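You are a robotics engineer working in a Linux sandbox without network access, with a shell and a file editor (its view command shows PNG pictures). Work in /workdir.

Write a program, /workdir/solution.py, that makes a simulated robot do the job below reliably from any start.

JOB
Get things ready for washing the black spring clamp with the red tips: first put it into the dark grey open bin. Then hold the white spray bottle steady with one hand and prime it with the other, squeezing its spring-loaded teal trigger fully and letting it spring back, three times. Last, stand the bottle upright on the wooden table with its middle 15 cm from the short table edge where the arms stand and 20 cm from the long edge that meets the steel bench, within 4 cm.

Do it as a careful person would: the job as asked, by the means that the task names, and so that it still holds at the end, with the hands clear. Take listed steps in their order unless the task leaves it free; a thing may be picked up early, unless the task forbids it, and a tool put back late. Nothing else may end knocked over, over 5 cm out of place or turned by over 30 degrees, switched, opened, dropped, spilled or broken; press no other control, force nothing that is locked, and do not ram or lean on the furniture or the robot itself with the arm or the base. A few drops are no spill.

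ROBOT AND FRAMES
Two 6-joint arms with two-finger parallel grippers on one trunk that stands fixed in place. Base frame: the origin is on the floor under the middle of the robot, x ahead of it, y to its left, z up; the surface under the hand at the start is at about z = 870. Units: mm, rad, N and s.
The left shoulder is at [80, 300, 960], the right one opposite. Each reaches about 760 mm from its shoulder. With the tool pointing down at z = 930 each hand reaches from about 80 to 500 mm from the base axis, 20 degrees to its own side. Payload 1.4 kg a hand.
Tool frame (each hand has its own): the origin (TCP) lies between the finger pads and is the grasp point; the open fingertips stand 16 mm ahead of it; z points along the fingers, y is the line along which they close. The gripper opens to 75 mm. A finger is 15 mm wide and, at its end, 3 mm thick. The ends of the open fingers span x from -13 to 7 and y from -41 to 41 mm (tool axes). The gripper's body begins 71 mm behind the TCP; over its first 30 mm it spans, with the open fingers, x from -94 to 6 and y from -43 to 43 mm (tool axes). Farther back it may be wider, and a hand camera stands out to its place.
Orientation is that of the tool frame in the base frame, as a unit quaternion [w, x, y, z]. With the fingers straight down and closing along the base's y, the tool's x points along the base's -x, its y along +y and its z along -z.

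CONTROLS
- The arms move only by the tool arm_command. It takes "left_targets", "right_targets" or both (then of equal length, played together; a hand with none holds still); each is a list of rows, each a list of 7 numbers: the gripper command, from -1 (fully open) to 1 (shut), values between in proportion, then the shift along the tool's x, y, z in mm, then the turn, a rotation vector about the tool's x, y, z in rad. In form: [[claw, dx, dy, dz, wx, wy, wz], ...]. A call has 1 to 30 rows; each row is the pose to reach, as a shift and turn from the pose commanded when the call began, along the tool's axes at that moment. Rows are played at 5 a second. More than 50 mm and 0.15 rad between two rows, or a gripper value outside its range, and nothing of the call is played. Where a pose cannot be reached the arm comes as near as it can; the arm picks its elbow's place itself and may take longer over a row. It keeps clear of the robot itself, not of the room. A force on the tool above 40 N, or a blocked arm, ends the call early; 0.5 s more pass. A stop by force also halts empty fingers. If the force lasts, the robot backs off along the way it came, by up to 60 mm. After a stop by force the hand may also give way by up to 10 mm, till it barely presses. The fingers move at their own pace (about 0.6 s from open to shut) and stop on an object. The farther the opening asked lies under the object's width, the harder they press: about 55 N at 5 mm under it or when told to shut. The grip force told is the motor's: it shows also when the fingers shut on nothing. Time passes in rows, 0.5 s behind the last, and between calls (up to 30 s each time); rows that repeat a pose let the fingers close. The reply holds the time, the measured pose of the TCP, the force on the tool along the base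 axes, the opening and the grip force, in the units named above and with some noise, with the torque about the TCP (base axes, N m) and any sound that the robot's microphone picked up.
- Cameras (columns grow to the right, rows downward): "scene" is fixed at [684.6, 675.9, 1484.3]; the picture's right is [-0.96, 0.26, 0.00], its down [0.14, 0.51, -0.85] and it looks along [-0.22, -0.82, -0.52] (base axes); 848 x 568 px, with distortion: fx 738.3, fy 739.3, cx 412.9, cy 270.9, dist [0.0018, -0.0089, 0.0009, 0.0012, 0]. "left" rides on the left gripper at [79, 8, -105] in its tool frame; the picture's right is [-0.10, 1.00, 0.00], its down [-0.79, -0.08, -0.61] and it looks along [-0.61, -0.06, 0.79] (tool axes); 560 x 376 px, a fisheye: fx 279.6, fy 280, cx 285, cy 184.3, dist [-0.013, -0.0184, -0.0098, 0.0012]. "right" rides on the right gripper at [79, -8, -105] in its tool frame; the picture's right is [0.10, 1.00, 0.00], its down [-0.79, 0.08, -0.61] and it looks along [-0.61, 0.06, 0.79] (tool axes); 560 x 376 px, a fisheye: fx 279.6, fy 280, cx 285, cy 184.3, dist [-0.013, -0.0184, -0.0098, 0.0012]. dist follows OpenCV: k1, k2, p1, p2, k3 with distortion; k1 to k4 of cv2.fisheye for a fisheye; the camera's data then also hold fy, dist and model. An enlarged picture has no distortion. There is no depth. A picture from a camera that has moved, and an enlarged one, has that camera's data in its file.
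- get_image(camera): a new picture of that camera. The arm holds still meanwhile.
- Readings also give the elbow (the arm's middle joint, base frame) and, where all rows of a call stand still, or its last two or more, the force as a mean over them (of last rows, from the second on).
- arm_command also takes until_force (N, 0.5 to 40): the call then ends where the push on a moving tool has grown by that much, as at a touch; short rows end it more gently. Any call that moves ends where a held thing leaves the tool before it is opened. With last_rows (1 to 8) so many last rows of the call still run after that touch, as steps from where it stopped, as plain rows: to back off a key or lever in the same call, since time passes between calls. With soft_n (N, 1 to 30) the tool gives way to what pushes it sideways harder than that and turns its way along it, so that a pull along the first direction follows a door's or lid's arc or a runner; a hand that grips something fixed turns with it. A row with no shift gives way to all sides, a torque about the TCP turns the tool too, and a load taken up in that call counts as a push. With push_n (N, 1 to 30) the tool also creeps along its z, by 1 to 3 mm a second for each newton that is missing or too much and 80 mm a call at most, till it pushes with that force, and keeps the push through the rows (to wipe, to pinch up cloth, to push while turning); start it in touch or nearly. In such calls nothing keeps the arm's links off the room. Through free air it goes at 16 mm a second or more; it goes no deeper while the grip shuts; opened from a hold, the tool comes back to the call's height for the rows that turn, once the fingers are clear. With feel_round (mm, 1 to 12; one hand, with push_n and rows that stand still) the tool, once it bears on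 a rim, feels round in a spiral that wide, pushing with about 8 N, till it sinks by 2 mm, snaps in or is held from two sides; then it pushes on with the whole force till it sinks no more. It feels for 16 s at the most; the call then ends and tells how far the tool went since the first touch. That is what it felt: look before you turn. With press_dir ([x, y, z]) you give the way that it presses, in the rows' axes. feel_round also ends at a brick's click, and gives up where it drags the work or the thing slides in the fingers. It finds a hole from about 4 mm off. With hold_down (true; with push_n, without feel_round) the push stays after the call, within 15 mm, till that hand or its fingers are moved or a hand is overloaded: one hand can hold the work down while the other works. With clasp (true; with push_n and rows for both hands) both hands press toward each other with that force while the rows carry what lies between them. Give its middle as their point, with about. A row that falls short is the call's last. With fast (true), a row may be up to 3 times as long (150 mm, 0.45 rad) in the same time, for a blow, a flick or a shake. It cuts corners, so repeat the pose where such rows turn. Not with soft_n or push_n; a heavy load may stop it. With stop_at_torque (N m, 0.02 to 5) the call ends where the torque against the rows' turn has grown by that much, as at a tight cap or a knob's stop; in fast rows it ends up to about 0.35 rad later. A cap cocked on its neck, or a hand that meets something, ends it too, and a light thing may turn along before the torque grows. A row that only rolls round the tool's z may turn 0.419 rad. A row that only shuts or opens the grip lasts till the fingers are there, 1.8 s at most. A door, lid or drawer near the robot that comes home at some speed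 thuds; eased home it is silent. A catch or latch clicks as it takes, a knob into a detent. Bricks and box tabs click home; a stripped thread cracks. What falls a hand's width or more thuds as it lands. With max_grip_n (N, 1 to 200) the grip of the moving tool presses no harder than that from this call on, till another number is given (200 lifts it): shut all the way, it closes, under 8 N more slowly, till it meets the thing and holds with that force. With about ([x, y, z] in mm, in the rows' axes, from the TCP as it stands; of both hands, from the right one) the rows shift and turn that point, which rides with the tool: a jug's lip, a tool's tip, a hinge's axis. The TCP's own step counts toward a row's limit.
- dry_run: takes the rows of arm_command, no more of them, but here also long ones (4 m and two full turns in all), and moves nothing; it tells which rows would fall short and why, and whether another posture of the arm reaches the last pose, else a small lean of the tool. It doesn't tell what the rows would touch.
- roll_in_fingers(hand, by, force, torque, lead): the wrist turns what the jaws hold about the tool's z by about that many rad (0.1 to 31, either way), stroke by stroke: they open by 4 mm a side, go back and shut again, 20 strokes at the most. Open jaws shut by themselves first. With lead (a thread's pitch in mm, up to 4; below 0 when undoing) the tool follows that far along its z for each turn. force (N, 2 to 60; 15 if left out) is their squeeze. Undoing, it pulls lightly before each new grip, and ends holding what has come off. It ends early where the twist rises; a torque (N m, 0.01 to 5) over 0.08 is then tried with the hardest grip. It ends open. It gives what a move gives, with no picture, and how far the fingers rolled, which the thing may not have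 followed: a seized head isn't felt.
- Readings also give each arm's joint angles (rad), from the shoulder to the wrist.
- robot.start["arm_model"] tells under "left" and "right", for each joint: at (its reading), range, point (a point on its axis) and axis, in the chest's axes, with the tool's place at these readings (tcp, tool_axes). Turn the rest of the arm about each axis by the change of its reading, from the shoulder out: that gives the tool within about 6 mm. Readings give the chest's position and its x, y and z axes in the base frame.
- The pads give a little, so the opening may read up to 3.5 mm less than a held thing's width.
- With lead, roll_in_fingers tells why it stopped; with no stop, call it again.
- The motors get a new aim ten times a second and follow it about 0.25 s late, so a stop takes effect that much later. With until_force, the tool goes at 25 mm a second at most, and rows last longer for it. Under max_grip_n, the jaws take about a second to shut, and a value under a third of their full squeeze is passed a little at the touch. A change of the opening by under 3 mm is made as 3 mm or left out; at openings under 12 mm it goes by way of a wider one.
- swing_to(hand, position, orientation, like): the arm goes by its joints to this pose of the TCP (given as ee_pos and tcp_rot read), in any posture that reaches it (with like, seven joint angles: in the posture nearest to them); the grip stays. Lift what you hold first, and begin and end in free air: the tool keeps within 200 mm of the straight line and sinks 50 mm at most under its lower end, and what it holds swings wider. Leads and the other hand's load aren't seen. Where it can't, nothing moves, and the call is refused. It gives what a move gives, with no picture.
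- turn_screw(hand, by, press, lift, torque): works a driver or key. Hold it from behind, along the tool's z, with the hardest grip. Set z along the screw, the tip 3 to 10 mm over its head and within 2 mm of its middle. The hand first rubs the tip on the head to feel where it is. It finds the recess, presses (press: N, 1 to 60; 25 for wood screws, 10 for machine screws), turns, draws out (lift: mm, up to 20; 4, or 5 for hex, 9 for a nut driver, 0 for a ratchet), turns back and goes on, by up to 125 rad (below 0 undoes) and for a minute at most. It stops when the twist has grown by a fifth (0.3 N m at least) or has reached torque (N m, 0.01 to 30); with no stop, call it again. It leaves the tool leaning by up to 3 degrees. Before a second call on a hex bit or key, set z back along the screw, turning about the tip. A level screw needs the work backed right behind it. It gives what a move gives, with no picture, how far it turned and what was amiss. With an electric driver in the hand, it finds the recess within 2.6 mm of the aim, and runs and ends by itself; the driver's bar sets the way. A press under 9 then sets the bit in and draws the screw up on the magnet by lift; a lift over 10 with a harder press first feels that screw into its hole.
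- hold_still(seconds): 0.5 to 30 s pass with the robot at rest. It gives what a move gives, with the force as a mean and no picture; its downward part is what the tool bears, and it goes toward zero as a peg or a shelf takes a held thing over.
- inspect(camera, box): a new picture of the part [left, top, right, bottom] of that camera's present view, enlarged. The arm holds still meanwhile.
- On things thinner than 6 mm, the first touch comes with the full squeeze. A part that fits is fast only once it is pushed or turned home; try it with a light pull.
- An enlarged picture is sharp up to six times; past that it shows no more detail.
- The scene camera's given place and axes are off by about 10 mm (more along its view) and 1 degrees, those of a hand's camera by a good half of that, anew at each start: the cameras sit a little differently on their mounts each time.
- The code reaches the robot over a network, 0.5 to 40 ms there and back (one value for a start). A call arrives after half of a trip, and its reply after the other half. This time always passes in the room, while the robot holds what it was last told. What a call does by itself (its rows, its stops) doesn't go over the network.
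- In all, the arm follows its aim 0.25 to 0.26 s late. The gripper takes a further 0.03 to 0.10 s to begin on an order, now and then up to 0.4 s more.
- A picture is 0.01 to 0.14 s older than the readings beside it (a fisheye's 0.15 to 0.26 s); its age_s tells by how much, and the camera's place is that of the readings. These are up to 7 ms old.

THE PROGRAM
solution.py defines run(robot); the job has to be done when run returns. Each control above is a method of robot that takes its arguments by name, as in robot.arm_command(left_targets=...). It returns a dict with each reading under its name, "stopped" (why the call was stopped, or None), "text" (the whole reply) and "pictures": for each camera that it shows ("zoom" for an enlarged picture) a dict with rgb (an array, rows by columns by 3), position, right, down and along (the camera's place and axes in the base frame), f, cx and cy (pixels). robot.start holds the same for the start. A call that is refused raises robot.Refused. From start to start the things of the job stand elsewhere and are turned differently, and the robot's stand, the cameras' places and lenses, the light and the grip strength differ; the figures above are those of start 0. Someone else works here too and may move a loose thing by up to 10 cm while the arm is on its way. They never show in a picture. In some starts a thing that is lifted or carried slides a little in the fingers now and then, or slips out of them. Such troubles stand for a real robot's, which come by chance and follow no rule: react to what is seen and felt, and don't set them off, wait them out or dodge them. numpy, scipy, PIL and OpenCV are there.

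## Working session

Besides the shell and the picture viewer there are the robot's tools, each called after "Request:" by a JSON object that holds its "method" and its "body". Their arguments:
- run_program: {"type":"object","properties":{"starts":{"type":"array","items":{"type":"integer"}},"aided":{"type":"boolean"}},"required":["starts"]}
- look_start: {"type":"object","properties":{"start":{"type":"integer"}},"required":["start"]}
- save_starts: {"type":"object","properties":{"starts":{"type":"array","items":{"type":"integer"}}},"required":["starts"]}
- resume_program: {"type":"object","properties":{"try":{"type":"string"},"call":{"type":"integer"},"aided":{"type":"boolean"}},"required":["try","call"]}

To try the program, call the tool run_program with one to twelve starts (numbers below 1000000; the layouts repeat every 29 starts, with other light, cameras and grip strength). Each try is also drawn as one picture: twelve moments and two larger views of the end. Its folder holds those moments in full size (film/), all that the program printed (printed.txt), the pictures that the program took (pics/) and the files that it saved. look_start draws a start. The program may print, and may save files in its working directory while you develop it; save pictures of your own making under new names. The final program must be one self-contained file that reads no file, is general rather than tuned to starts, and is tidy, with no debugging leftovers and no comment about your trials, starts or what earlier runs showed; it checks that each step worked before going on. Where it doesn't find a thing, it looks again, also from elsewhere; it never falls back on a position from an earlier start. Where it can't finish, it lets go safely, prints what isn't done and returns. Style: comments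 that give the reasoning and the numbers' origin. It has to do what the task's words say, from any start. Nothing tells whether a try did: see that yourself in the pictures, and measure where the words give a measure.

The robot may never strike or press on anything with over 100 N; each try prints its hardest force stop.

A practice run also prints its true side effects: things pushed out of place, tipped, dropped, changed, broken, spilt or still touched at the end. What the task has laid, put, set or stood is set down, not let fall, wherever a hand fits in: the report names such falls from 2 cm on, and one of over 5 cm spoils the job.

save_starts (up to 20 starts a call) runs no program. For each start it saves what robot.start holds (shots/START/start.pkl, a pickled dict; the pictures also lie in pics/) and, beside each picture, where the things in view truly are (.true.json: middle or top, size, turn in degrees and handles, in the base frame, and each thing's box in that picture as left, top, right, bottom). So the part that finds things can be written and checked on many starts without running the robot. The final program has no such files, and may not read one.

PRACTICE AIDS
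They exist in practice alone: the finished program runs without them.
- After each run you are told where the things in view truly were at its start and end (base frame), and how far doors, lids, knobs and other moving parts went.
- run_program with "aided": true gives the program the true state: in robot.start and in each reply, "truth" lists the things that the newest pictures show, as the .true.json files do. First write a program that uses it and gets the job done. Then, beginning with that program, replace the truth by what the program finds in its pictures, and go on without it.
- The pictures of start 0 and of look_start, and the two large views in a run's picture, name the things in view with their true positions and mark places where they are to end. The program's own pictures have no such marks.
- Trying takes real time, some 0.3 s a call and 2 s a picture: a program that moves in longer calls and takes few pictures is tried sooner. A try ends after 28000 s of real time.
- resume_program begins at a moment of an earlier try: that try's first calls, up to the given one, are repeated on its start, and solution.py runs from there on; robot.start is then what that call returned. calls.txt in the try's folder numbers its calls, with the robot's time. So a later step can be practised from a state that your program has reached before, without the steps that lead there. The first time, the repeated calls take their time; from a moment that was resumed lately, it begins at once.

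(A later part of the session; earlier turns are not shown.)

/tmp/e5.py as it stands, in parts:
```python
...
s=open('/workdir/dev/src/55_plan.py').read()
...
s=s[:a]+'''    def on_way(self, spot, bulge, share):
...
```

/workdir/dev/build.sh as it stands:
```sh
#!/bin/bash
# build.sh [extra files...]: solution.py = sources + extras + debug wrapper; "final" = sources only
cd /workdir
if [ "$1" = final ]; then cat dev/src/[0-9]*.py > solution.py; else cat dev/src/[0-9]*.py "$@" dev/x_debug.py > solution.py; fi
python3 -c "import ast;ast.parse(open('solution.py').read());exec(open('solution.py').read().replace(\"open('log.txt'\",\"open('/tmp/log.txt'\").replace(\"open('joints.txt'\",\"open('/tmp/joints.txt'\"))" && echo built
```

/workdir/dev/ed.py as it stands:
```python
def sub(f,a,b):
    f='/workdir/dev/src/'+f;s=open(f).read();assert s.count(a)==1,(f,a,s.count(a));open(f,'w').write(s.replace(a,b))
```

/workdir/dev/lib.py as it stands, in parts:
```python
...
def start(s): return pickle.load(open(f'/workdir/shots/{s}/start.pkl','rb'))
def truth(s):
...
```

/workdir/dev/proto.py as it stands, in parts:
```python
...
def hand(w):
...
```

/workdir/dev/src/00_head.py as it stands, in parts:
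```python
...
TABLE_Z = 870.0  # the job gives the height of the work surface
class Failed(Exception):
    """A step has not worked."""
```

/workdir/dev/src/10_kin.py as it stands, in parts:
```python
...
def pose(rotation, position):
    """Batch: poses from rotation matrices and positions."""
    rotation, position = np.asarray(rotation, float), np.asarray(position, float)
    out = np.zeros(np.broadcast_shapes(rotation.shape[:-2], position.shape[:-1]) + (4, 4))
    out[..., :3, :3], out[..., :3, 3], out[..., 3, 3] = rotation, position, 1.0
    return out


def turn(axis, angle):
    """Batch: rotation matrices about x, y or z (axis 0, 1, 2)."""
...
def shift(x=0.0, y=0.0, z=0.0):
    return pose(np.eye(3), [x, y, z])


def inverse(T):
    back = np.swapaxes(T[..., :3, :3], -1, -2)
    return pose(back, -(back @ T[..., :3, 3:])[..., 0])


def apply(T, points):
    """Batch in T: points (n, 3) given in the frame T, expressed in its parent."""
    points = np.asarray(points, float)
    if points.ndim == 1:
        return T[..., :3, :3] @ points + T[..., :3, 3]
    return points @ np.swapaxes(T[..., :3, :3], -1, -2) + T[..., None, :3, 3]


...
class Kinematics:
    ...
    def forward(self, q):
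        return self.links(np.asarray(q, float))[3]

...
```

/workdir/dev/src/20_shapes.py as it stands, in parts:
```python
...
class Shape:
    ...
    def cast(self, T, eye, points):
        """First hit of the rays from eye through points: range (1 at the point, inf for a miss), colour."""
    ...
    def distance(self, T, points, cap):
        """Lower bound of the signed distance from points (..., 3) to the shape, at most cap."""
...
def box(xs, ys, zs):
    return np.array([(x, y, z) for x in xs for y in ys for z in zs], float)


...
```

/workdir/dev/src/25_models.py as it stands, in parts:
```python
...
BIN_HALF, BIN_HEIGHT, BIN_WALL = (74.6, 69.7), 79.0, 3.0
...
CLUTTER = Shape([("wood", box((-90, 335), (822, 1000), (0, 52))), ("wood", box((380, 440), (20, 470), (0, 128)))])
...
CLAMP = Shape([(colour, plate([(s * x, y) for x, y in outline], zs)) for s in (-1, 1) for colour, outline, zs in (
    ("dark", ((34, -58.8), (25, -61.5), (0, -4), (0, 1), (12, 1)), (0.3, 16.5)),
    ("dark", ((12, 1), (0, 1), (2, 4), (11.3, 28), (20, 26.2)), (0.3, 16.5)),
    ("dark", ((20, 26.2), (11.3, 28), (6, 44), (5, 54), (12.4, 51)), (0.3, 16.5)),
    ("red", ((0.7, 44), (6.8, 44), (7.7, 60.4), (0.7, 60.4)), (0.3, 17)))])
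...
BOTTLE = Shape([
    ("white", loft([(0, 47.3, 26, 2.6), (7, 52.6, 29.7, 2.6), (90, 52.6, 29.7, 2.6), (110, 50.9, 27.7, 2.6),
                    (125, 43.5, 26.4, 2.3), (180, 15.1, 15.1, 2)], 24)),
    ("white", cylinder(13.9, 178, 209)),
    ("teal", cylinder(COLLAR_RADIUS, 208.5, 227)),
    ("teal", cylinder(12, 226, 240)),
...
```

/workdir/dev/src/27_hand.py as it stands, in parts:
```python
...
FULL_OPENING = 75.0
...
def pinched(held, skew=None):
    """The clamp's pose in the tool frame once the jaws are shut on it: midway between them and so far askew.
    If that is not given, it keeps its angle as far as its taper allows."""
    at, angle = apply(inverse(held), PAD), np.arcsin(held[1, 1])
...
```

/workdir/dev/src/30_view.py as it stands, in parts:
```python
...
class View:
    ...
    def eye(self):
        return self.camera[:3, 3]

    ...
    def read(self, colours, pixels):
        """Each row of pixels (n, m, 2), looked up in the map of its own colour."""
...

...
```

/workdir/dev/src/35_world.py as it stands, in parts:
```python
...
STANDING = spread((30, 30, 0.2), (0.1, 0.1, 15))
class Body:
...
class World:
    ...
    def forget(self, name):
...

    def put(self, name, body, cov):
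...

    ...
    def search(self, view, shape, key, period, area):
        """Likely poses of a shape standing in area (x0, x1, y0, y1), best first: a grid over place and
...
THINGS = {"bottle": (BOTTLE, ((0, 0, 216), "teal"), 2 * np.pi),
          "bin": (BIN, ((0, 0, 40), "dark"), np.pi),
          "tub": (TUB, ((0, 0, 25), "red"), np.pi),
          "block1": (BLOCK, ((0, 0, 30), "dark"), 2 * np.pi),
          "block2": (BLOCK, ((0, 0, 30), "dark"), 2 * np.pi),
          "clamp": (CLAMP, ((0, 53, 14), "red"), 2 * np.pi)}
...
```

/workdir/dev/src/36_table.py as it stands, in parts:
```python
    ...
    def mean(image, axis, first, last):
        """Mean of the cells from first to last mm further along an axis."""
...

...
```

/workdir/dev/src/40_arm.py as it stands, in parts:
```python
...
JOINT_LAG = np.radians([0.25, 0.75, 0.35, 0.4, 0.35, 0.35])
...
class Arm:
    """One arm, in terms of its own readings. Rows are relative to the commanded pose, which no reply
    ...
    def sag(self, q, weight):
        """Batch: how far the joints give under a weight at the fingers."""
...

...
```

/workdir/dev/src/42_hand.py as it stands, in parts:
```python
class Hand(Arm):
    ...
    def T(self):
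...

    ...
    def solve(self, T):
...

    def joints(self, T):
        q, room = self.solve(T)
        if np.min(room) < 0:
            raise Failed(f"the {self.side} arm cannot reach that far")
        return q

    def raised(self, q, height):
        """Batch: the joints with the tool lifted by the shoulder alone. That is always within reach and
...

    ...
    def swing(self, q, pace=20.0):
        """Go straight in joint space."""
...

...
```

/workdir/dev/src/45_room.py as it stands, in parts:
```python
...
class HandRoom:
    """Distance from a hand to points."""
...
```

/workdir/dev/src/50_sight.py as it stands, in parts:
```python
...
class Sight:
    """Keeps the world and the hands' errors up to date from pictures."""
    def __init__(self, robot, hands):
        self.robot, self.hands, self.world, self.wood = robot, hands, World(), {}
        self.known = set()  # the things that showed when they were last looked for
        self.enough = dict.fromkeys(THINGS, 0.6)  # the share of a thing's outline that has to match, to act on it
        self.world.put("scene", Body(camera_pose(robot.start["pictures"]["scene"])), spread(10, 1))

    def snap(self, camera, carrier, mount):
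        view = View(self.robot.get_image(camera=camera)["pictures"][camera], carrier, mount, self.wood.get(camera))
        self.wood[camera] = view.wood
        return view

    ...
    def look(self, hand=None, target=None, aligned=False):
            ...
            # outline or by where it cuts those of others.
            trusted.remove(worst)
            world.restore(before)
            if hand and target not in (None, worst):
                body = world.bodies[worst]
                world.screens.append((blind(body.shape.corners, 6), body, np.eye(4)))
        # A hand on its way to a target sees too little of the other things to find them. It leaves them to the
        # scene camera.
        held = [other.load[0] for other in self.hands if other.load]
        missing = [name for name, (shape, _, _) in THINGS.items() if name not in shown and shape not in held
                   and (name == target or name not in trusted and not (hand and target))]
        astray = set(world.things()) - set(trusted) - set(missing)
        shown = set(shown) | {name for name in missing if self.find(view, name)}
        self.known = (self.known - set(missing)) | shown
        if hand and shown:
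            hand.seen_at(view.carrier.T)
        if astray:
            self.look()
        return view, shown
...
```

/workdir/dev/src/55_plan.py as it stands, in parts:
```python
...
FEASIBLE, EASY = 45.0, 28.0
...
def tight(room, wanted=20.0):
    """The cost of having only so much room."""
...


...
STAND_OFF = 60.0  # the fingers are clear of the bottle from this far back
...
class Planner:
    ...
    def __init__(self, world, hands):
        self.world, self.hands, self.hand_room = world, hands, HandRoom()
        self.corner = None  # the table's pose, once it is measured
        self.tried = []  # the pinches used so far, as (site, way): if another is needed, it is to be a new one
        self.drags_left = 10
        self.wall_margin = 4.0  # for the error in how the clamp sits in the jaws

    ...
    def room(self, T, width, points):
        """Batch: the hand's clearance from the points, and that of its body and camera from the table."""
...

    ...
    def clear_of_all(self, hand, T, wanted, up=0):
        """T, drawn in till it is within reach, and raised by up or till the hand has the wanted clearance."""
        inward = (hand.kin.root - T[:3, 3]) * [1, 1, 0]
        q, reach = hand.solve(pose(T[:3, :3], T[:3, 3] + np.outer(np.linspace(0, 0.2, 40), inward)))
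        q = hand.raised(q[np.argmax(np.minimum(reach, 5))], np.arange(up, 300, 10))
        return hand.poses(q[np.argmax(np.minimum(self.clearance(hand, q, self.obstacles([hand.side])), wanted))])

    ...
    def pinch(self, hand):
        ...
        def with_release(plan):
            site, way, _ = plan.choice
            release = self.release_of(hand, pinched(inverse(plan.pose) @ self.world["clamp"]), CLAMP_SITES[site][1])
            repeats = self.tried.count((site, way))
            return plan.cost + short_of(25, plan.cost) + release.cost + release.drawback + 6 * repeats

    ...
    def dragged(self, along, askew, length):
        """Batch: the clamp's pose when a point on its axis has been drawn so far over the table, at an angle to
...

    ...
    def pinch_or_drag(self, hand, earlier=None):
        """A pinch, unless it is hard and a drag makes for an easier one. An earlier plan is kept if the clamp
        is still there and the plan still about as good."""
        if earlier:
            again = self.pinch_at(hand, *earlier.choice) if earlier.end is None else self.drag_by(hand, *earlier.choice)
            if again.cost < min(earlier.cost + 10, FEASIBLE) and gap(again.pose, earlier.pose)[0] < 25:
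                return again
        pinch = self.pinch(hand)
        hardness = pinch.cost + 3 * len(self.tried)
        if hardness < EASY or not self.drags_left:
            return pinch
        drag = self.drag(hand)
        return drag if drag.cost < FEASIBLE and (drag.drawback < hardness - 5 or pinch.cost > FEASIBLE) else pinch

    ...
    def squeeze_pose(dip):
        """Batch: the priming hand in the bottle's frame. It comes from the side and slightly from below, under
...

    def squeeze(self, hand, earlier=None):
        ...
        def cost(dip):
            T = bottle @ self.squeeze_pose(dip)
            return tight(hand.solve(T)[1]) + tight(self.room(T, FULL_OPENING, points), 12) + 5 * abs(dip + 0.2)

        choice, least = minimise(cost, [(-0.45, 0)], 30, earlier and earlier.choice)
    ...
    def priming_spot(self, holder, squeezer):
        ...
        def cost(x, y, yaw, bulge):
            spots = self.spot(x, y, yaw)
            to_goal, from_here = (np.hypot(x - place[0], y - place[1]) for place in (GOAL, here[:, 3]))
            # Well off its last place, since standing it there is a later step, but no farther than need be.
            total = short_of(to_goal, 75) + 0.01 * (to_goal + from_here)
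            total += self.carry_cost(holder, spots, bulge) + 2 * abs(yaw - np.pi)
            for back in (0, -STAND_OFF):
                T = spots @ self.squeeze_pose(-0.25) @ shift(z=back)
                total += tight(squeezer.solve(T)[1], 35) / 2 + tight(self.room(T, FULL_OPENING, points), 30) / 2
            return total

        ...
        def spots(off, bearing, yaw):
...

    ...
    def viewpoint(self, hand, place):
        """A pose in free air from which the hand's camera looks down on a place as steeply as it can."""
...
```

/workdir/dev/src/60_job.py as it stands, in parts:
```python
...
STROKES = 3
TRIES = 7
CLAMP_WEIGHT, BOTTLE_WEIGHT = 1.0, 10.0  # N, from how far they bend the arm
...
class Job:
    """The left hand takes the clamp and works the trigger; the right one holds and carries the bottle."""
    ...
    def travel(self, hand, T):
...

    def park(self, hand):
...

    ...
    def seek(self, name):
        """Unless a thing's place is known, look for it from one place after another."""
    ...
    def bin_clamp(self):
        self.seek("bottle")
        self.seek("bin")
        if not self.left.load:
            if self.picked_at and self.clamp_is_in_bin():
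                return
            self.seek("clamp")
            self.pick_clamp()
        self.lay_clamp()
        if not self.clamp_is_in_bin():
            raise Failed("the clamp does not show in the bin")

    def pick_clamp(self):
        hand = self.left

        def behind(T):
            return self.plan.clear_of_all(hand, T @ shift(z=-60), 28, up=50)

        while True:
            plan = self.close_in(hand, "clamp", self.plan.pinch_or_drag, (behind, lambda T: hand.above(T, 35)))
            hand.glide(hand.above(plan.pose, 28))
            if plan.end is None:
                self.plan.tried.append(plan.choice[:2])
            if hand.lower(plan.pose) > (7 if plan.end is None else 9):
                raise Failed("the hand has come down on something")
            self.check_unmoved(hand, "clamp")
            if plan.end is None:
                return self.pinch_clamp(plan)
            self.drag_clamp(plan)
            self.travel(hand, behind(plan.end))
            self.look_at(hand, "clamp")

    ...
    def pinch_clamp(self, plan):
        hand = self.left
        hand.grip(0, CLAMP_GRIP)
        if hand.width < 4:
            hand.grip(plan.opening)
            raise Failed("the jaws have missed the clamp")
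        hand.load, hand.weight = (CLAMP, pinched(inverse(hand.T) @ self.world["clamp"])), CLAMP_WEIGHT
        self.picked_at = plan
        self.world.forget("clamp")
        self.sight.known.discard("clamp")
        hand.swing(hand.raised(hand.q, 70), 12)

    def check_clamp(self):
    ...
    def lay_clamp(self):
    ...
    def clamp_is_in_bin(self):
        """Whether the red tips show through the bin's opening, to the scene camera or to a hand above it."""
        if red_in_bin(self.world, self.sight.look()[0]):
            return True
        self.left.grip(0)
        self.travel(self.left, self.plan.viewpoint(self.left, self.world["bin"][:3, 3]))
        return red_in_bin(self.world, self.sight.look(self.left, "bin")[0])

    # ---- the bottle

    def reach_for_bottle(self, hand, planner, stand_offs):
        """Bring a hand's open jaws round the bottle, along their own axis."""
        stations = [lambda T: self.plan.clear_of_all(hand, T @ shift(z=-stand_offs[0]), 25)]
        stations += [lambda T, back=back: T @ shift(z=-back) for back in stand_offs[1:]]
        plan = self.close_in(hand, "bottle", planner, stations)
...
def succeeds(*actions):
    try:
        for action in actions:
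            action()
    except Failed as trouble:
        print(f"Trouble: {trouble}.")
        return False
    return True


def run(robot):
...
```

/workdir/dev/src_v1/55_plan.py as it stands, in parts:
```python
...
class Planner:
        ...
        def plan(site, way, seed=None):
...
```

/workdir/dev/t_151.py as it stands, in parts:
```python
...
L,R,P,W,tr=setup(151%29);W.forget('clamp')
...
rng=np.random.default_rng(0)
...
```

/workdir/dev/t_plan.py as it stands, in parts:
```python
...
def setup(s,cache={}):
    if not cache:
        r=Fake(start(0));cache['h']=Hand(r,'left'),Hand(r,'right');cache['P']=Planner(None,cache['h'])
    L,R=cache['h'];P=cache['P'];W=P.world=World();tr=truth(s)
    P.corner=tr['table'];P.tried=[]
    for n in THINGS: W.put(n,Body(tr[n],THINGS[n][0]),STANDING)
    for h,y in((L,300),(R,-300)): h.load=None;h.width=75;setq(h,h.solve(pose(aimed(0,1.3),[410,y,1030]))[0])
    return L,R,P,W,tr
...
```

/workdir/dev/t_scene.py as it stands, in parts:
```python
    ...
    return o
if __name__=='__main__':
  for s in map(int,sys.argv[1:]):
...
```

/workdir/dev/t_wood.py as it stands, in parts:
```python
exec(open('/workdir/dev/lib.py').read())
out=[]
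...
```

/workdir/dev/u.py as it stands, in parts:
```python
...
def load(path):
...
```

View /tmp/a.png

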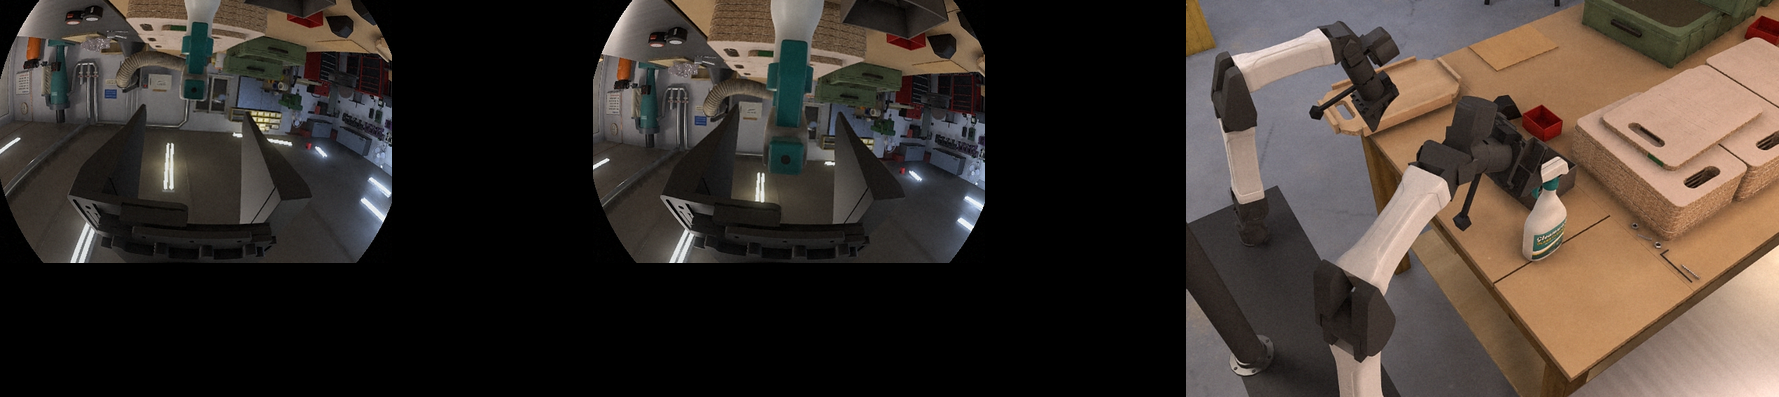

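```bash
cd /workdir; export OMP_NUM_THREADS=1
cat > dev/mc.py <<'EOF'
# kinematic Monte Carlo of the whole job: true state + noise instead of pictures, posture-dependent hand errors
exec(open('/workdir/dev/lib.py').read())
import builtins,collections
class Fake:
    def __init__(s,st): s.start=st
    class Refused(Exception): pass
ST=start(0);_hands=Hand(Fake(ST),'left'),Hand(Fake(ST),'right');_room=HandRoom();HandRoom=lambda:_room
import copy
class G: pass
def true_error(h): return G.e0[h.side]+G.e1[h.side]@(h.q-G.q0)
def true_T(h):
    e=h.error;h.error=true_error(h);T=h.T;h.error=e;return T
def jitter(T,mm,d): return pose(T[:3,:3]@turn(2,G.rng.normal(0,np.radians(d))),T[:3,3]+np.r_[G.rng.normal(0,mm,2),0])
def send(s,aims,**k):
    q=aims[-1]+s.sag(aims[-1],s.weight)-np.clip(8*(aims[-1]-s.q),-JOINT_LAG,JOINT_LAG)*(abs(aims[-1]-s.aim)>1e-4)
    moved=abs(aims-s.aim).max(0)>1e-4
    q=np.where(moved,q+G.rng.normal(0,np.radians(.15),6),s.q)
    if np.any(aims<s.kin.low-.02-np.eye(6)[2]) or np.any(aims>s.kin.high+.02): G.notes.append('aim beyond stop')
    s.q=np.clip(q,s.kin.low+1e-3,s.kin.high);s.aim=aims[-1].copy();s.read=s.kin.forward(s.q);G.calls+=1
    if G.calls==G.move_at: mover()
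def mover():
    n=G.who
    if n=='clamp' and G.state!='table' or n=='bottle' and G.job.at_bottle or n=='bin' and G.state=='bin': return
    for _ in range(50):
        a=G.rng.uniform(0,7);T=shift(*G.rng.uniform(50,100)*np.array([np.cos(a),np.sin(a),0]))@G.tr[n];pts=apply(T,THINGS[n][0].cloud)
        if min([THINGS[o][0].distance(G.tr[o],pts,40).min() for o in THINGS if o!=n and (o!='clamp' or G.state=='table')]+[CLUTTER.distance(G.tr['table'],pts,40).min()])>10 and apply(inverse(G.tr['table']),pts)[:,:2].min()>10 and T[0,3]<max(G.tr[n][0,3],700)+5:
            G.tr[n]=T;G.notes.append(f'moved {n} to {T[:2,3].round()}');return
def grip(s,opening,force=None):
    s.clicked=False;s.width=opening;j=G.job
    if force and opening==0:
        if s.side=='right': s.width=24.
        elif s in j.at_bottle: s.width=48.;s.clicked=True
        elif G.state=='table':
            held=pinched(inverse(true_T(s))@G.tr['clamp']);G.held=held@pose(turn(0,G.rng.normal(0,.05))@turn(2,G.rng.normal(0,.06)),np.r_[G.rng.normal(0,2,2),0]);G.state='held';s.width=G.w=47.
        elif G.state=='held': s.width=G.w
    elif s.side=='left' and G.state=='held':
        G.state='bin';C=true_T(s)@G.held;G.tr['clamp']=C;G.fall=apply(C,CLAMP.middle)[2]-TABLE_Z-11.5
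Arm.send,Arm.grip=send,grip
def look(s,hand=None,target=None,aligned=False):
    names=[n for n in THINGS if n!='clamp' or G.state=='table']
    for n in names: s.world.put(n,Body(jitter(G.tr[n],*((1,.7) if hand else (2,1))),THINGS[n][0]),STANDING)
    s.known|=set(names)
    if hand: hand.error=true_error(hand)+np.r_[G.rng.normal(0,1,3),G.rng.normal(0,.004,3)]
    return None,set(names)
Sight.look=look
def look_at_load(s,h): h.load=(CLAMP,G.held)
Sight.look_at_load=look_at_load
def table_corner(w,v): return jitter(G.tr['table'],3,.3),1.
def red_in_bin(w,v): return G.state=='bin' and G.rng.random()<.5 or G.state=='bin' and G.job.left.width==0
_drag,_carry=Job.drag_clamp,Job.carry_bottle
def drag(s,plan):
    a,k,_,(d,*_)=plan.choice;G.tr['clamp']=jitter(s.plan.dragged(*np.array([[a,k,G.rng.uniform(.7,1)*d]]).T)[0],3,5);G.drags+=1;_drag(s,plan)
def carry(s,plan):
    if plan.cost<=FEASIBLE: G.tr['bottle']=jitter(plan.pose,7,3);G.carries+=1
    _carry(s,plan)
Job.drag_clamp,Job.carry_bottle=drag,carry
_Hand=Hand
def Hand(robot,side):
    h=copy.copy(_hands[side=='right']);h.q=h.q.copy();h.aim=h.aim.copy();return h
_init=Job.__init__
def init(s,r): _init(s,r);G.job=s
Job.__init__=init
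def print(*a): G.notes.append(a[0].replace('Trouble: ',''))
def one(seed,move=False):
    r=G.rng=np.random.default_rng(seed);G.tr=truth(seed%29);G.state='table';G.notes=[];G.calls=G.drags=G.carries=0;G.fall=0;G.q0=_hands[0].q
    sg=np.r_[[4]*3,np.radians([1.8]*3)]
    G.e0={s:r.normal(0,sg) for s in('left','right')};G.e1={s:r.normal(0,1,(6,6))*sg[:,None]*.45 for s in('left','right')}
    G.who=r.choice(['clamp','bin','bottle']);G.move_at=({'clamp':r.integers(6,12),'bin':r.integers(8,25),'bottle':r.integers(8,40)}[G.who]) if move else -1
    t=time.time()
    try: run(Fake(ST))
    except Exception as e:
        import traceback;G.notes.append('EXC '+traceback.format_exc()[-300:])
    ok=G.notes[-1].startswith('Done')
    notes=collections.Counter(G.notes[:-1] if ok else G.notes)
    builtins.print(seed,seed%29,'ok' if ok else 'FAIL',f'fall {G.fall:.0f} drags {G.drags} carries {G.carries} {time.time()-t:.0f}s',dict(notes) or '',flush=True)
if __name__=='__main__':
    for seed in (range(int(sys.argv[1]),int(sys.argv[2])) if ',' not in sys.argv[1] else eval(sys.argv[1])): one(seed,'move' in sys.argv)
EOF
timeout 500 python3 dev/mc.py 0 8
```

```text
0 0 ok fall 25 drags 0 carries 2 16s 
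1 1 ok fall 49 drags 0 carries 2 17s 
2 2 ok fall 30 drags 0 carries 2 22s {'the left arm cannot reach that far.': 3}
3 3 ok fall 24 drags 0 carries 2 17s 
4 4 ok fall 21 drags 0 carries 2 14s 
5 5 ok fall 11 drags 1 carries 2 66s 
6 6 FAIL fall 48 drags 0 carries 1 26s {'the left arm cannot reach that far.': 7, 'Not done: priming the bottle; standing the bottle in its place.': 1}
7 7 ok fall 44 drags 0 carries 2 14s 
```

```bash
cd /workdir; export OMP_NUM_THREADS=1; cat > /tmp/e.py <<'EOF'
exec(open('/workdir/dev/ed.py').read())
sub('42_hand.py','''        q, room = self.solve(T)
        if np.min(room) < 0:
            raise Failed(f"the {self.side} arm cannot reach that far")
        return q
''','''        """Batch: the joints for true poses, kept a degree off their stops. Grips are planned within reach,
        and on the way to one or back it does no harm to stay a little short."""
        return np.clip(self.solve(T)[0], self.kin.low + 0.02, self.kin.high - 0.02)
''')
sub('55_plan.py','''        q, reach = hand.solve(pose(T[:3, :3], T[:3, 3] + np.outer(np.linspace(0, 0.2, 40), inward)))
        q = hand.raised(q[np.argmax(np.minimum(reach, 5))], np.arange(up, 300, 10))
''','''        drawn = pose(T[:3, :3], T[:3, 3] + np.outer(np.linspace(0, 0.2, 40), inward))
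        q = hand.raised(hand.joints(drawn[np.argmax(np.minimum(hand.solve(drawn)[1], 5))]), np.arange(up, 300, 10))
''')
sub('55_plan.py','''            return tight(hand.solve(T)[1]) + tight(self.room(T, FULL_OPENING, points), 12) + 5 * abs(dip + 0.2)
''','''            reach = np.minimum(hand.solve(T)[1], hand.solve(T @ shift(z=-STAND_OFF))[1])
            return tight(reach) + tight(self.room(T, FULL_OPENING, points), 12) + 5 * abs(dip + 0.2)
''')
sub('55_plan.py','''            for back in (0, -STAND_OFF):
                T = spots @ self.squeeze_pose(-0.25) @ shift(z=back)
''','''            total += sum(5 * (np.linalg.norm(spots[:, :3, 3] - place, axis=1) < 40) for place in self.spots_tried)
            for back in (0, -STAND_OFF - 30):
                T = spots @ self.squeeze_pose(-0.3) @ shift(z=back)
''')
sub('55_plan.py','''        self.tried = []  # the pinches used so far, as (site, way): if another is needed, it is to be a new one
''','''        # What has been used so far: if it has to be done again, then in another way.
        self.pinches_tried = []  # as (site, way)
        self.spots_tried = []  # where the bottle has stood for priming
''')
sub('55_plan.py','self.tried.count','self.pinches_tried.count')
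sub('55_plan.py','len(self.tried)','len(self.pinches_tried)')
sub('60_job.py','self.plan.tried.append','self.plan.pinches_tried.append')
sub('60_job.py','''        hand = self.left
        T = self.reach_for_bottle(hand, self.plan.squeeze''','''        self.plan.spots_tried.append(self.world["bottle"][:3, 3])
        hand = self.left
        T = self.reach_for_bottle(hand, self.plan.squeeze''')
sub('60_job.py','TRIES = 7','TRIES = 10')
EOF
python3 /tmp/e.py; sed -i 's/P.tried=\[\]/P.pinches_tried=[];P.spots_tried=[]/' dev/t_plan.py
(timeout 3000 python3 dev/mc.py 0 87 > /tmp/mc_a.txt 2>&1 &) 
cat > dev/t_view.py <<'EOF'
exec(open('/workdir/dev/t_plan.py').read().split("if __name__")[0])
floor=box(np.arange(-62,63,4),np.arange(-57,58,4),[20])
ring=floor[np.hypot(floor[:,0],floor[:,1])>35]
def vis(W,eye):
    e=apply(inverse(W['bin']),eye);p=ring+(e-ring)*((BIN_HEIGHT-20)/(e[2]-20))
    v=np.all(abs(p[:,:2])<np.array(BIN_HALF)-BIN_WALL-3,axis=1)
    return v&np.isinf(BOTTLE.cast(W['bottle'],eye,apply(W['bin'],ring))[0])
for s in range(29):
    L,R,P,W,tr=setup(s);W.forget('clamp');L.width=R.width=0
    a=vis(W,start(s)['pictures']['scene']['position']);o=f'{s}: scene {a.mean():.2f}'
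    for h in (L,R):
        T=P.viewpoint(h,W['bin'][:3,3]);e=(T@h.mount)[:3,3];b=vis(W,e);a=a|b;o+=f' {h.side} {(e-W["bin"][:3,3]).round()} {b.mean():.2f} sum {a.mean():.2f}'
    print(o,flush=True)
EOF
python3 dev/t_view.py
```

```text
0: scene 0.42 left [ 17.  51. 248.] 1.00 sum 1.00 right [ 13. -83. 253.] 1.00 sum 1.00
1: scene 0.50 left [-19.  85. 250.] 1.00 sum 1.00 right [-73. -94. 255.] 0.96 sum 1.00
2: scene 0.49 left [-26.  97. 249.] 0.95 sum 0.99 right [-109. -123.  270.] 0.75 sum 1.00
3: scene 0.34 left [ 19.  49. 249.] 1.00 sum 1.00 right [  -2. -113.  264.] 1.00 sum 1.00
4: scene 0.48 left [-24.  84. 250.] 1.00 sum 1.00 right [-119. -146.  250.] 0.63 sum 1.00
5: scene 0.66 left [-12.  75. 221.] 1.00 sum 1.00 right [ -58. -110.  251.] 0.86 sum 1.00
6: scene 0.39 left [-45. 108. 248.] 0.87 sum 0.87 right [-138. -118.  251.] 0.69 sum 0.97
7: scene 0.43 left [-72. 104. 250.] 0.91 sum 0.91 right [-136. -121.  284.] 0.75 sum 0.99
8: scene 0.37 left [ 19.  51. 251.] 1.00 sum 1.00 right [  3. -90. 252.] 0.96 sum 1.00
9: scene 0.71 left [ 13.  57. 249.] 1.00 sum 1.00 right [  -6. -104.  257.] 1.00 sum 1.00
10: scene 0.56 left [ 32.  48. 250.] 1.00 sum 1.00 right [-57.  65. 243.] 1.00 sum 1.00
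11: scene 0.49 left [-26.  85. 250.] 1.00 sum 1.00 right [-118. -143.  263.] 0.67 sum 1.00
12: scene 0.44 left [ 26.  49. 249.] 1.00 sum 1.00 right [ -0. -74. 250.] 1.00 sum 1.00
13: scene 0.59 left [  4.  72. 250.] 1.00 sum 1.00 right [-126.   47.  253.] 0.81 sum 1.00
14: scene 0.37 left [  7.  72. 252.] 1.00 sum 1.00 right [ -47. -129.  252.] 0.86 sum 1.00
15: scene 0.63 left [-39. 105. 249.] 0.96 sum 0.99 right [-124. -109.  251.] 0.69 sum 0.99
16: scene 0.39 left [ -4.  90. 251.] 0.95 sum 0.95 right [ -63. -112.  249.] 0.86 sum 1.00
17: scene 0.53 left [ 23.  49. 250.] 1.00 sum 1.00 right [   7. -129.  272.] 0.86 sum 1.00
18: scene 0.65 left [-20.  86. 252.] 1.00 sum 1.00 right [-142.   57.  248.] 0.75 sum 1.00
19: scene 0.35 left [-28. 106. 249.] 0.95 sum 0.95 right [-139. -137.  260.] 0.62 sum 1.00
20: scene 0.48 left [ 10.  78. 242.] 1.00 sum 1.00 right [-73.  70. 250.] 1.00 sum 1.00
21: scene 0.47 left [-44.  98. 250.] 0.92 sum 0.92 right [-173.   16.  251.] 0.69 sum 0.98
22: scene 0.53 left [-40. 102. 242.] 0.91 sum 0.96 right [-124. -102.  253.] 0.70 sum 0.98
23: scene 0.55 left [-10.  80. 248.] 1.00 sum 1.00 right [ -29. -109.  292.] 1.00 sum 1.00
24: scene 0.48 left [  1.  53. 249.] 1.00 sum 1.00 right [ -43. -131.  255.] 0.86 sum 1.00
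25: scene 0.24 left [-54. 112. 249.] 0.86 sum 0.94 right [-165. -123.  261.] 0.64 sum 0.96
26: scene 0.55 left [-34.  93. 245.] 1.00 sum 1.00 right [-190.    9.  252.] 0.65 sum 1.00
27: scene 0.49 left [ 36.  38. 250.] 1.00 sum 1.00 right [-33. -81. 250.] 1.00 sum 1.00
28: scene 0.55 left [ 11.  61. 248.] 1.00 sum 1.00 right [-129.   -2.  256.] 0.83 sum 1.00
```

```bash
cd /workdir; export OMP_NUM_THREADS=1; cat > /tmp/e.py <<'EOF'
exec(open('/workdir/dev/ed.py').read())
sub('60_job.py','''        if not self.left.load:
            if self.picked_at and self.clamp_is_in_bin():
                return
            self.seek("clamp")
            self.pick_clamp()
        self.lay_clamp()
        if not self.clamp_is_in_bin():
            raise Failed("the clamp does not show in the bin")
''','''        # A clamp that has been picked up and is gone from the jaws may be in the bin already.
        if not (self.left.load or self.picked_at and self.clamp_is_in_bin()):
            self.seek("clamp")
            self.pick_clamp()
        if self.left.load:
            self.lay_clamp()
            if not self.clamp_is_in_bin():
                raise Failed("the clamp does not show in the bin")
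        self.sight.take_off("clamp")
''')
sub('60_job.py','''        self.world.forget("clamp")
        self.sight.known.discard("clamp")
        hand.swing(hand.raised(hand.q, 70), 12)
''','''        self.sight.take_off("clamp")
        hand.swing(hand.raised(hand.q, 70), 12)
''')
sub('60_job.py','''        hand = self.left
        hand.load, hand.weight = None, 0.0
        hand.grip(plan.opening)
        hand.swing(hand.raised(hand.q, 110), 12)
''','''        hand = self.left
        self.unload()
        hand.grip(plan.opening)
        hand.swing(hand.raised(hand.q, 110), 12)

    def unload(self):
        """The clamp is out of the jaws, so it is to be looked for again."""
        self.left.load, self.left.weight = None, 0.0
        self.sight.off_table.discard("clamp")
''')
sub('60_job.py','''            if hand.width < 4:
                hand.load, hand.weight = None, 0.0
''','''            if hand.width < 4:
                self.unload()
''')
sub('60_job.py','''        """Whether the red tips show through the bin's opening, to the scene camera or to a hand above it."""
        if red_in_bin(self.world, self.sight.look()[0]):
            return True
        self.left.grip(0)
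        self.travel(self.left, self.plan.viewpoint(self.left, self.world["bin"][:3, 3]))
        return red_in_bin(self.world, self.sight.look(self.left, "bin")[0])
''','''        """Whether the red tips show through the bin's opening, to the scene camera or to a hand above it.
        A wall may hide them from the left hand, so unless the clamp shows elsewhere the right one looks too."""
        if red_in_bin(self.world, self.sight.look()[0]):
            return True
        return self.shows_red(self.left) or "clamp" not in self.sight.known and self.shows_red(self.right)

    def shows_red(self, hand):
        hand.grip(0)
        self.travel(hand, self.plan.viewpoint(hand, self.world["bin"][:3, 3]))
        view = self.sight.look(hand, "bin")[0]
        self.park(hand)
        return red_in_bin(self.world, view)
''')
sub('50_sight.py','''        held = [other.load[0] for other in self.hands if other.load]
        missing = [name for name, (shape, _, _) in THINGS.items() if name not in shown and shape not in held
''','''        missing = [name for name in THINGS if name not in shown and name not in self.off_table
''')
sub('50_sight.py','''        self.enough = dict.fromkeys''','''        self.off_table = set()  # those that are not looked for, as they are in hand or put away
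        self.enough = dict.fromkeys''')
sub('50_sight.py','''    def snap(self, camera''','''    def take_off(self, name):
        self.world.forget(name)
        self.known.discard(name)
        self.off_table.add(name)

    def snap(self, camera''')
EOF
python3 /tmp/e.py; grep -n "def eye" -B6 -A3 dev/src/30_view.py; grep -n "world.bodies\[name\].T = \|\.T = " dev/src/*.py | head -20; cat /tmp/mc_a.txt | awk '$3!="ok" || NF>10' ; wc -l /tmp/mc_a.txt
```

```text
30-
31-    @property
32-    def camera(self):
33-        return self.carrier.T @ self.mount
34-
35-    @property
36:    def eye(self):
37-        return self.camera[:3, 3]
38-
39-    def project(self, points, camera=None):
dev/src/35_world.py:62:            body.T = T
dev/src/35_world.py:127:                body.T = pose(from_rotvec(change[3:]) @ body.T[:3, :3], body.T[:3, 3] + change[:3])
dev/src/35_world.py:152:        view.carrier.T = camera @ pose(from_rotvec(turns[score.argmax()]), (0, 0, 0)) @ inverse(view.mount)
dev/src/37_mount.py:27:        camera.T = pose(from_rotvec(step[3:]) @ camera.T[:3, :3], camera.T[:3, 3] + step[:3])
dev/src/50_sight.py:32:            world.bodies[name].T = hand.T
5 /tmp/mc_a.txt
```

```bash
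cd /workdir; export OMP_NUM_THREADS=1; pkill -f dev/mc.py; cat > /tmp/e.py <<'EOF'
exec(open('/workdir/dev/ed.py').read())
sub('60_job.py','''        view = self.sight.look(hand, "bin")[0]
        self.park(hand)
        return red_in_bin(self.world, view)
''','''        red = red_in_bin(self.world, self.sight.look(hand, "bin")[0])
        self.park(hand)
        return red
''')
EOF
python3 /tmp/e.py
python3 - <<'EOF'
s=open('/workdir/dev/mc.py').read()
s=s.replace("def red_in_bin(w,v): return G.state=='bin' and G.rng.random()<.5 or G.state=='bin' and G.job.left.width==0","def red_in_bin(w,v): return G.state=='bin' and G.rng.random()<{None:.4,'left':.5,'right':1}[v]")
s=s.replace("return None,set(names)","return hand and hand.side,set(names)")
open('/workdir/dev/mc.py','w').write(s)
EOF
python3 dev/mc.py 0 116 > /tmp/mc_a.txt 2>&1 &
python3 dev/mc.py 1000 1116 move > /tmp/mc_b.txt 2>&1 &
wait
```

```text
Still running in the background as job /tmp/bash_jobs.1000/57f12a47acc6 (pid 13009).
```

```bash
cat /tmp/mc_a.txt /tmp/mc_b.txt | wc -l; cat /tmp/mc_a.txt | grep -E "FAIL|\{" | cut -c1-300; echo; cat /tmp/mc_b.txt | grep -E "FAIL|\.'" | cut -c1-300
```

```text
72
28 28 ok fall 27 drags 0 carries 3 16s {'the bottle stands off its place.': 1}

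1001 15 ok fall 32 drags 0 carries 2 26s {'moved clamp to [624. 273.]': 1, 'the clamp has been moved.': 1}
1003 17 ok fall 28 drags 0 carries 3 18s {'the bottle stands off its place.': 1}
1004 18 ok fall 23 drags 0 carries 2 27s {'moved clamp to [658. 203.]': 1, 'the clamp has been moved.': 1}
1005 19 ok fall 26 drags 0 carries 2 19s {'moved bin to [603.  42.]': 1, 'the bin has been moved.': 1}
1006 20 ok fall 15 drags 1 carries 2 73s {'moved clamp to [732.  71.]': 1, 'the clamp has been moved.': 1}
1009 23 ok fall 28 drags 0 carries 3 18s {'moved bottle to [ 578. -308.]': 1, 'the bottle stands off its place.': 1}
1010 24 ok fall 25 drags 1 carries 2 126s {'moved clamp to [667. 179.]': 1, 'the clamp has been moved.': 1}
1013 27 ok fall 28 drags 0 carries 2 16s {'moved bin to [607.  16.]': 1, 'the bin has been moved.': 1}
1015 0 ok fall 37 drags 1 carries 2 48s {'moved clamp to [677. -36.]': 1, 'the clamp has been moved.': 1}
1024 9 ok fall 44 drags 0 carries 2 22s {'moved bin to [650.  65.]': 1, 'the bin has been moved.': 1}
1025 10 ok fall 26 drags 0 carries 2 16s {'moved bin to [583.  75.]': 1, 'the bin has been moved.': 1}
1027 12 ok fall 33 drags 0 carries 2 22s {'moved clamp to [670. 118.]': 1, 'the clamp has been moved.': 1}
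1028 13 ok fall 41 drags 0 carries 2 22s {'moved clamp to [651. 191.]': 1, 'the clamp has been moved.': 1}
```

```bash
sleep 575
```

```text
(no output)
```

```bash
sleep 575; cat /tmp/mc_a.txt /tmp/mc_b.txt | wc -l
```

```text
203
```

```bash
sleep 500; wc -l /tmp/mc_?.txt; cat /tmp/mc_a.txt | grep -E "FAIL|\{" | cut -c1-300; echo; cat /tmp/mc_b.txt | sed -E "s/, 'the (clamp|bin|bottle) has been moved.': 1//" | grep -E "FAIL|\.'" | cut -c1-300
```

```text
  116 /tmp/mc_a.txt
   97 /tmp/mc_b.txt
  213 total
28 28 ok fall 27 drags 0 carries 3 16s {'the bottle stands off its place.': 1}
81 23 ok fall 22 drags 0 carries 3 16s {'the bottle stands off its place.': 1}
86 28 ok fall 30 drags 0 carries 3 18s {'the bottle stands off its place.': 1}

1003 17 ok fall 28 drags 0 carries 3 18s {'the bottle stands off its place.': 1}
1009 23 ok fall 28 drags 0 carries 3 18s {'moved bottle to [ 578. -308.]': 1, 'the bottle stands off its place.': 1}
1029 14 FAIL fall 0 drags 1 carries 0 424s {'moved bin to [647. 130.]': 1, 'the left hand cannot get at the clamp.': 10, 'Not done: putting the clamp into the bin; priming the bottle; standing the bottle in its place.': 1}
1077 4 ok fall 23 drags 0 carries 3 15s {'there is no free way for the left hand.': 1}
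1081 8 ok fall 31 drags 0 carries 3 19s {'moved bottle to [ 625. -283.]': 1, 'the left hand cannot get at the bottle.': 1}
1092 19 ok fall 35 drags 0 carries 3 14s {'moved bottle to [648. -71.]': 1, 'the bottle stands off its place.': 1}
```

```bash
cd /workdir; wc -l /tmp/mc_?.txt; pgrep -f dev/mc.py; tail -n +97 /tmp/mc_b.txt | cut -c1-250; awk '{print $5}' /tmp/mc_a.txt | sort -n | awk '{a[NR]=$1} END {print "fall median",a[int(NR/2)],"p90",a[int(NR*.9)],"max",a[NR]}'; awk '$5>45 {printf "%s(%s):%s ",$1,$2,$5}' /tmp/mc_a.txt /tmp/mc_b.txt; echo; awk '$7>0 {printf "%s(%s):%s ",$1,$2,$7}' /tmp/mc_a.txt
```

```text
  116 /tmp/mc_a.txt
  116 /tmp/mc_b.txt
  232 total
1096 23 ok fall 54 drags 0 carries 2 17s {'moved bin to [677.  36.]': 1}
1097 24 ok fall 22 drags 2 carries 2 332s {'moved clamp to [655. 204.]': 1}
1098 25 ok fall 58 drags 0 carries 2 22s 
1099 26 ok fall 43 drags 0 carries 2 25s {'moved clamp to [624. 329.]': 1}
1100 27 ok fall 29 drags 0 carries 2 22s {'moved bottle to [701. -67.]': 1}
1101 28 ok fall 25 drags 0 carries 2 23s 
1102 0 ok fall 23 drags 0 carries 3 17s {'moved bottle to [ 685. -198.]': 1, 'the bottle stands off its place.': 1}
1103 1 ok fall 61 drags 0 carries 2 17s {'moved bin to [688.   5.]': 1}
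1104 2 ok fall 27 drags 0 carries 2 18s 
1105 3 ok fall 32 drags 0 carries 2 24s {'moved bin to [612. 129.]': 1, 'the bin has been moved.': 1}
1106 4 ok fall 15 drags 0 carries 2 19s 
1107 5 ok fall 31 drags 1 carries 2 73s {'moved bin to [676.  41.]': 1}
1108 6 ok fall 58 drags 0 carries 3 15s {'the bottle stands off its place.': 1}
1109 7 ok fall 42 drags 0 carries 1 13s {'moved bottle to [ 591. -120.]': 1}
1110 8 ok fall 30 drags 0 carries 2 21s {'moved clamp to [715. 152.]': 1, 'the clamp has been moved.': 1}
1111 9 ok fall 39 drags 0 carries 2 19s {'moved bin to [645.  63.]': 1}
1112 10 ok fall 27 drags 0 carries 2 18s 
1113 11 ok fall 39 drags 0 carries 2 13s 
1114 12 ok fall 57 drags 0 carries 2 18s {'moved bin to [614.  17.]': 1}
1115 13 ok fall 39 drags 0 carries 2 14s 
fall median 33 p90 54 max 72
1(1):49 6(6):48 15(15):57 21(21):59 22(22):54 25(25):54 26(26):52 35(6):64 40(11):54 50(21):48 51(22):55 52(23):47 54(25):52 55(26):54 64(6):72 79(21):67 83(25):55 84(26):57 88(1):54 93(6):65 94(7):57 102(15):46 108(21):51 109(22):58 112(25):49 113(26):46 1007(21):53 1008(22):57 1011(25):49 1012(26):46 1021(6):69 1034(19):47 1036(21):60 1040(25):48 1041(26):51 1045(1):54 1050(6):57 1051(7):49 1065(21):61 1066(22):57 1070(26):48 1074(1):55 1079(6):59 1094(21):63 1095(22):52 1096(23):54 1098(25):58 1103(1):61 1108(6):58 1114(12):57 
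5(5):1 14(14):2 24(24):1 34(5):1 40(11):1 43(14):5 53(24):1 63(5):1 72(14):3 82(24):1 92(5):1 101(14):2 111(24):1 
```

```bash
cd /workdir; cat dev/x_fall.py; python3 - <<'EOF'
import re,glob
out=[]
for f in sorted(glob.glob('/workdir/runs/04*_start*/log.txt')+glob.glob('/workdir/runs/03[6-9]*_start*/log.txt')):
    last=None;z=None
    for l in open(f):
        m=re.match(r' release \d+ fall (-?\d+) \[\d+ -?\d+ (\d+)\|.*?\] \[\s*(-?\d+)\.\s+(-?\d+)\.\s+(-?\d+)\.',l)
        if m: last=int(m[1]),int(m[5]),int(m[2])
        m=re.search(r'l #\d+ move \d+ \[\d+ -?\d+ (\d+)\|',l)
        if m: z=int(m[1])
        if l.startswith('LET_GO') and last: out.append((last[0]+z-last[2],last[1]+z-last[2],f.split('/')[-2]))
out.sort(reverse=True);print(len(out),out[:14]);print(sorted(out,key=lambda o:-o[1])[:6])
EOF
```

```text
def _put(self, plan):
    hand = self.left
    self.travel(hand, hand.above(plan.pose, 85))
    hand.lower(hand.above(plan.pose, 40), 45)
    hand.grip(plan.opening)
    hand.load, hand.weight = None, 0.0
    hand.swing(hand.raised(hand.q, 70), 12)
Job.put_down=_put
def run(robot):
    job=Job(robot);job.survey();job.bin_clamp()
53 [(74, 56, '043_start122'), (73, 36, '037_start21'), (70, 53, '043_start123'), (68, 26, '047_start137'), (63, 39, '047_start141'), (62, 38, '043_start121'), (61, 30, '047_start142'), (59, 35, '046_start127'), (58, 33, '047_start138'), (57, 32, '038_start51'), (55, 50, '039_start36'), (52, 15, '043_start124'), (48, 9, '042_start14'), (47, 9, '039_start38')]
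[(74, 56, '043_start122'), (70, 53, '043_start123'), (55, 50, '039_start36'), (63, 39, '047_start141'), (43, 39, '037_start19'), (62, 38, '043_start121')]
```

```bash
cd /workdir; cat > dev/x_right.py <<'EOF'

_sr=Job.shows_red
def _sr2(self,hand):
    r=_sr(self,hand);return r and hand is self.right
Job.shows_red=_sr2
_rb0=red_in_bin
def red_in_bin(w,v): return _rb0(w,v) and v.rgb.shape[1]<700
EOF
dev/build.sh dev/x_right.py
```

```text
built
```

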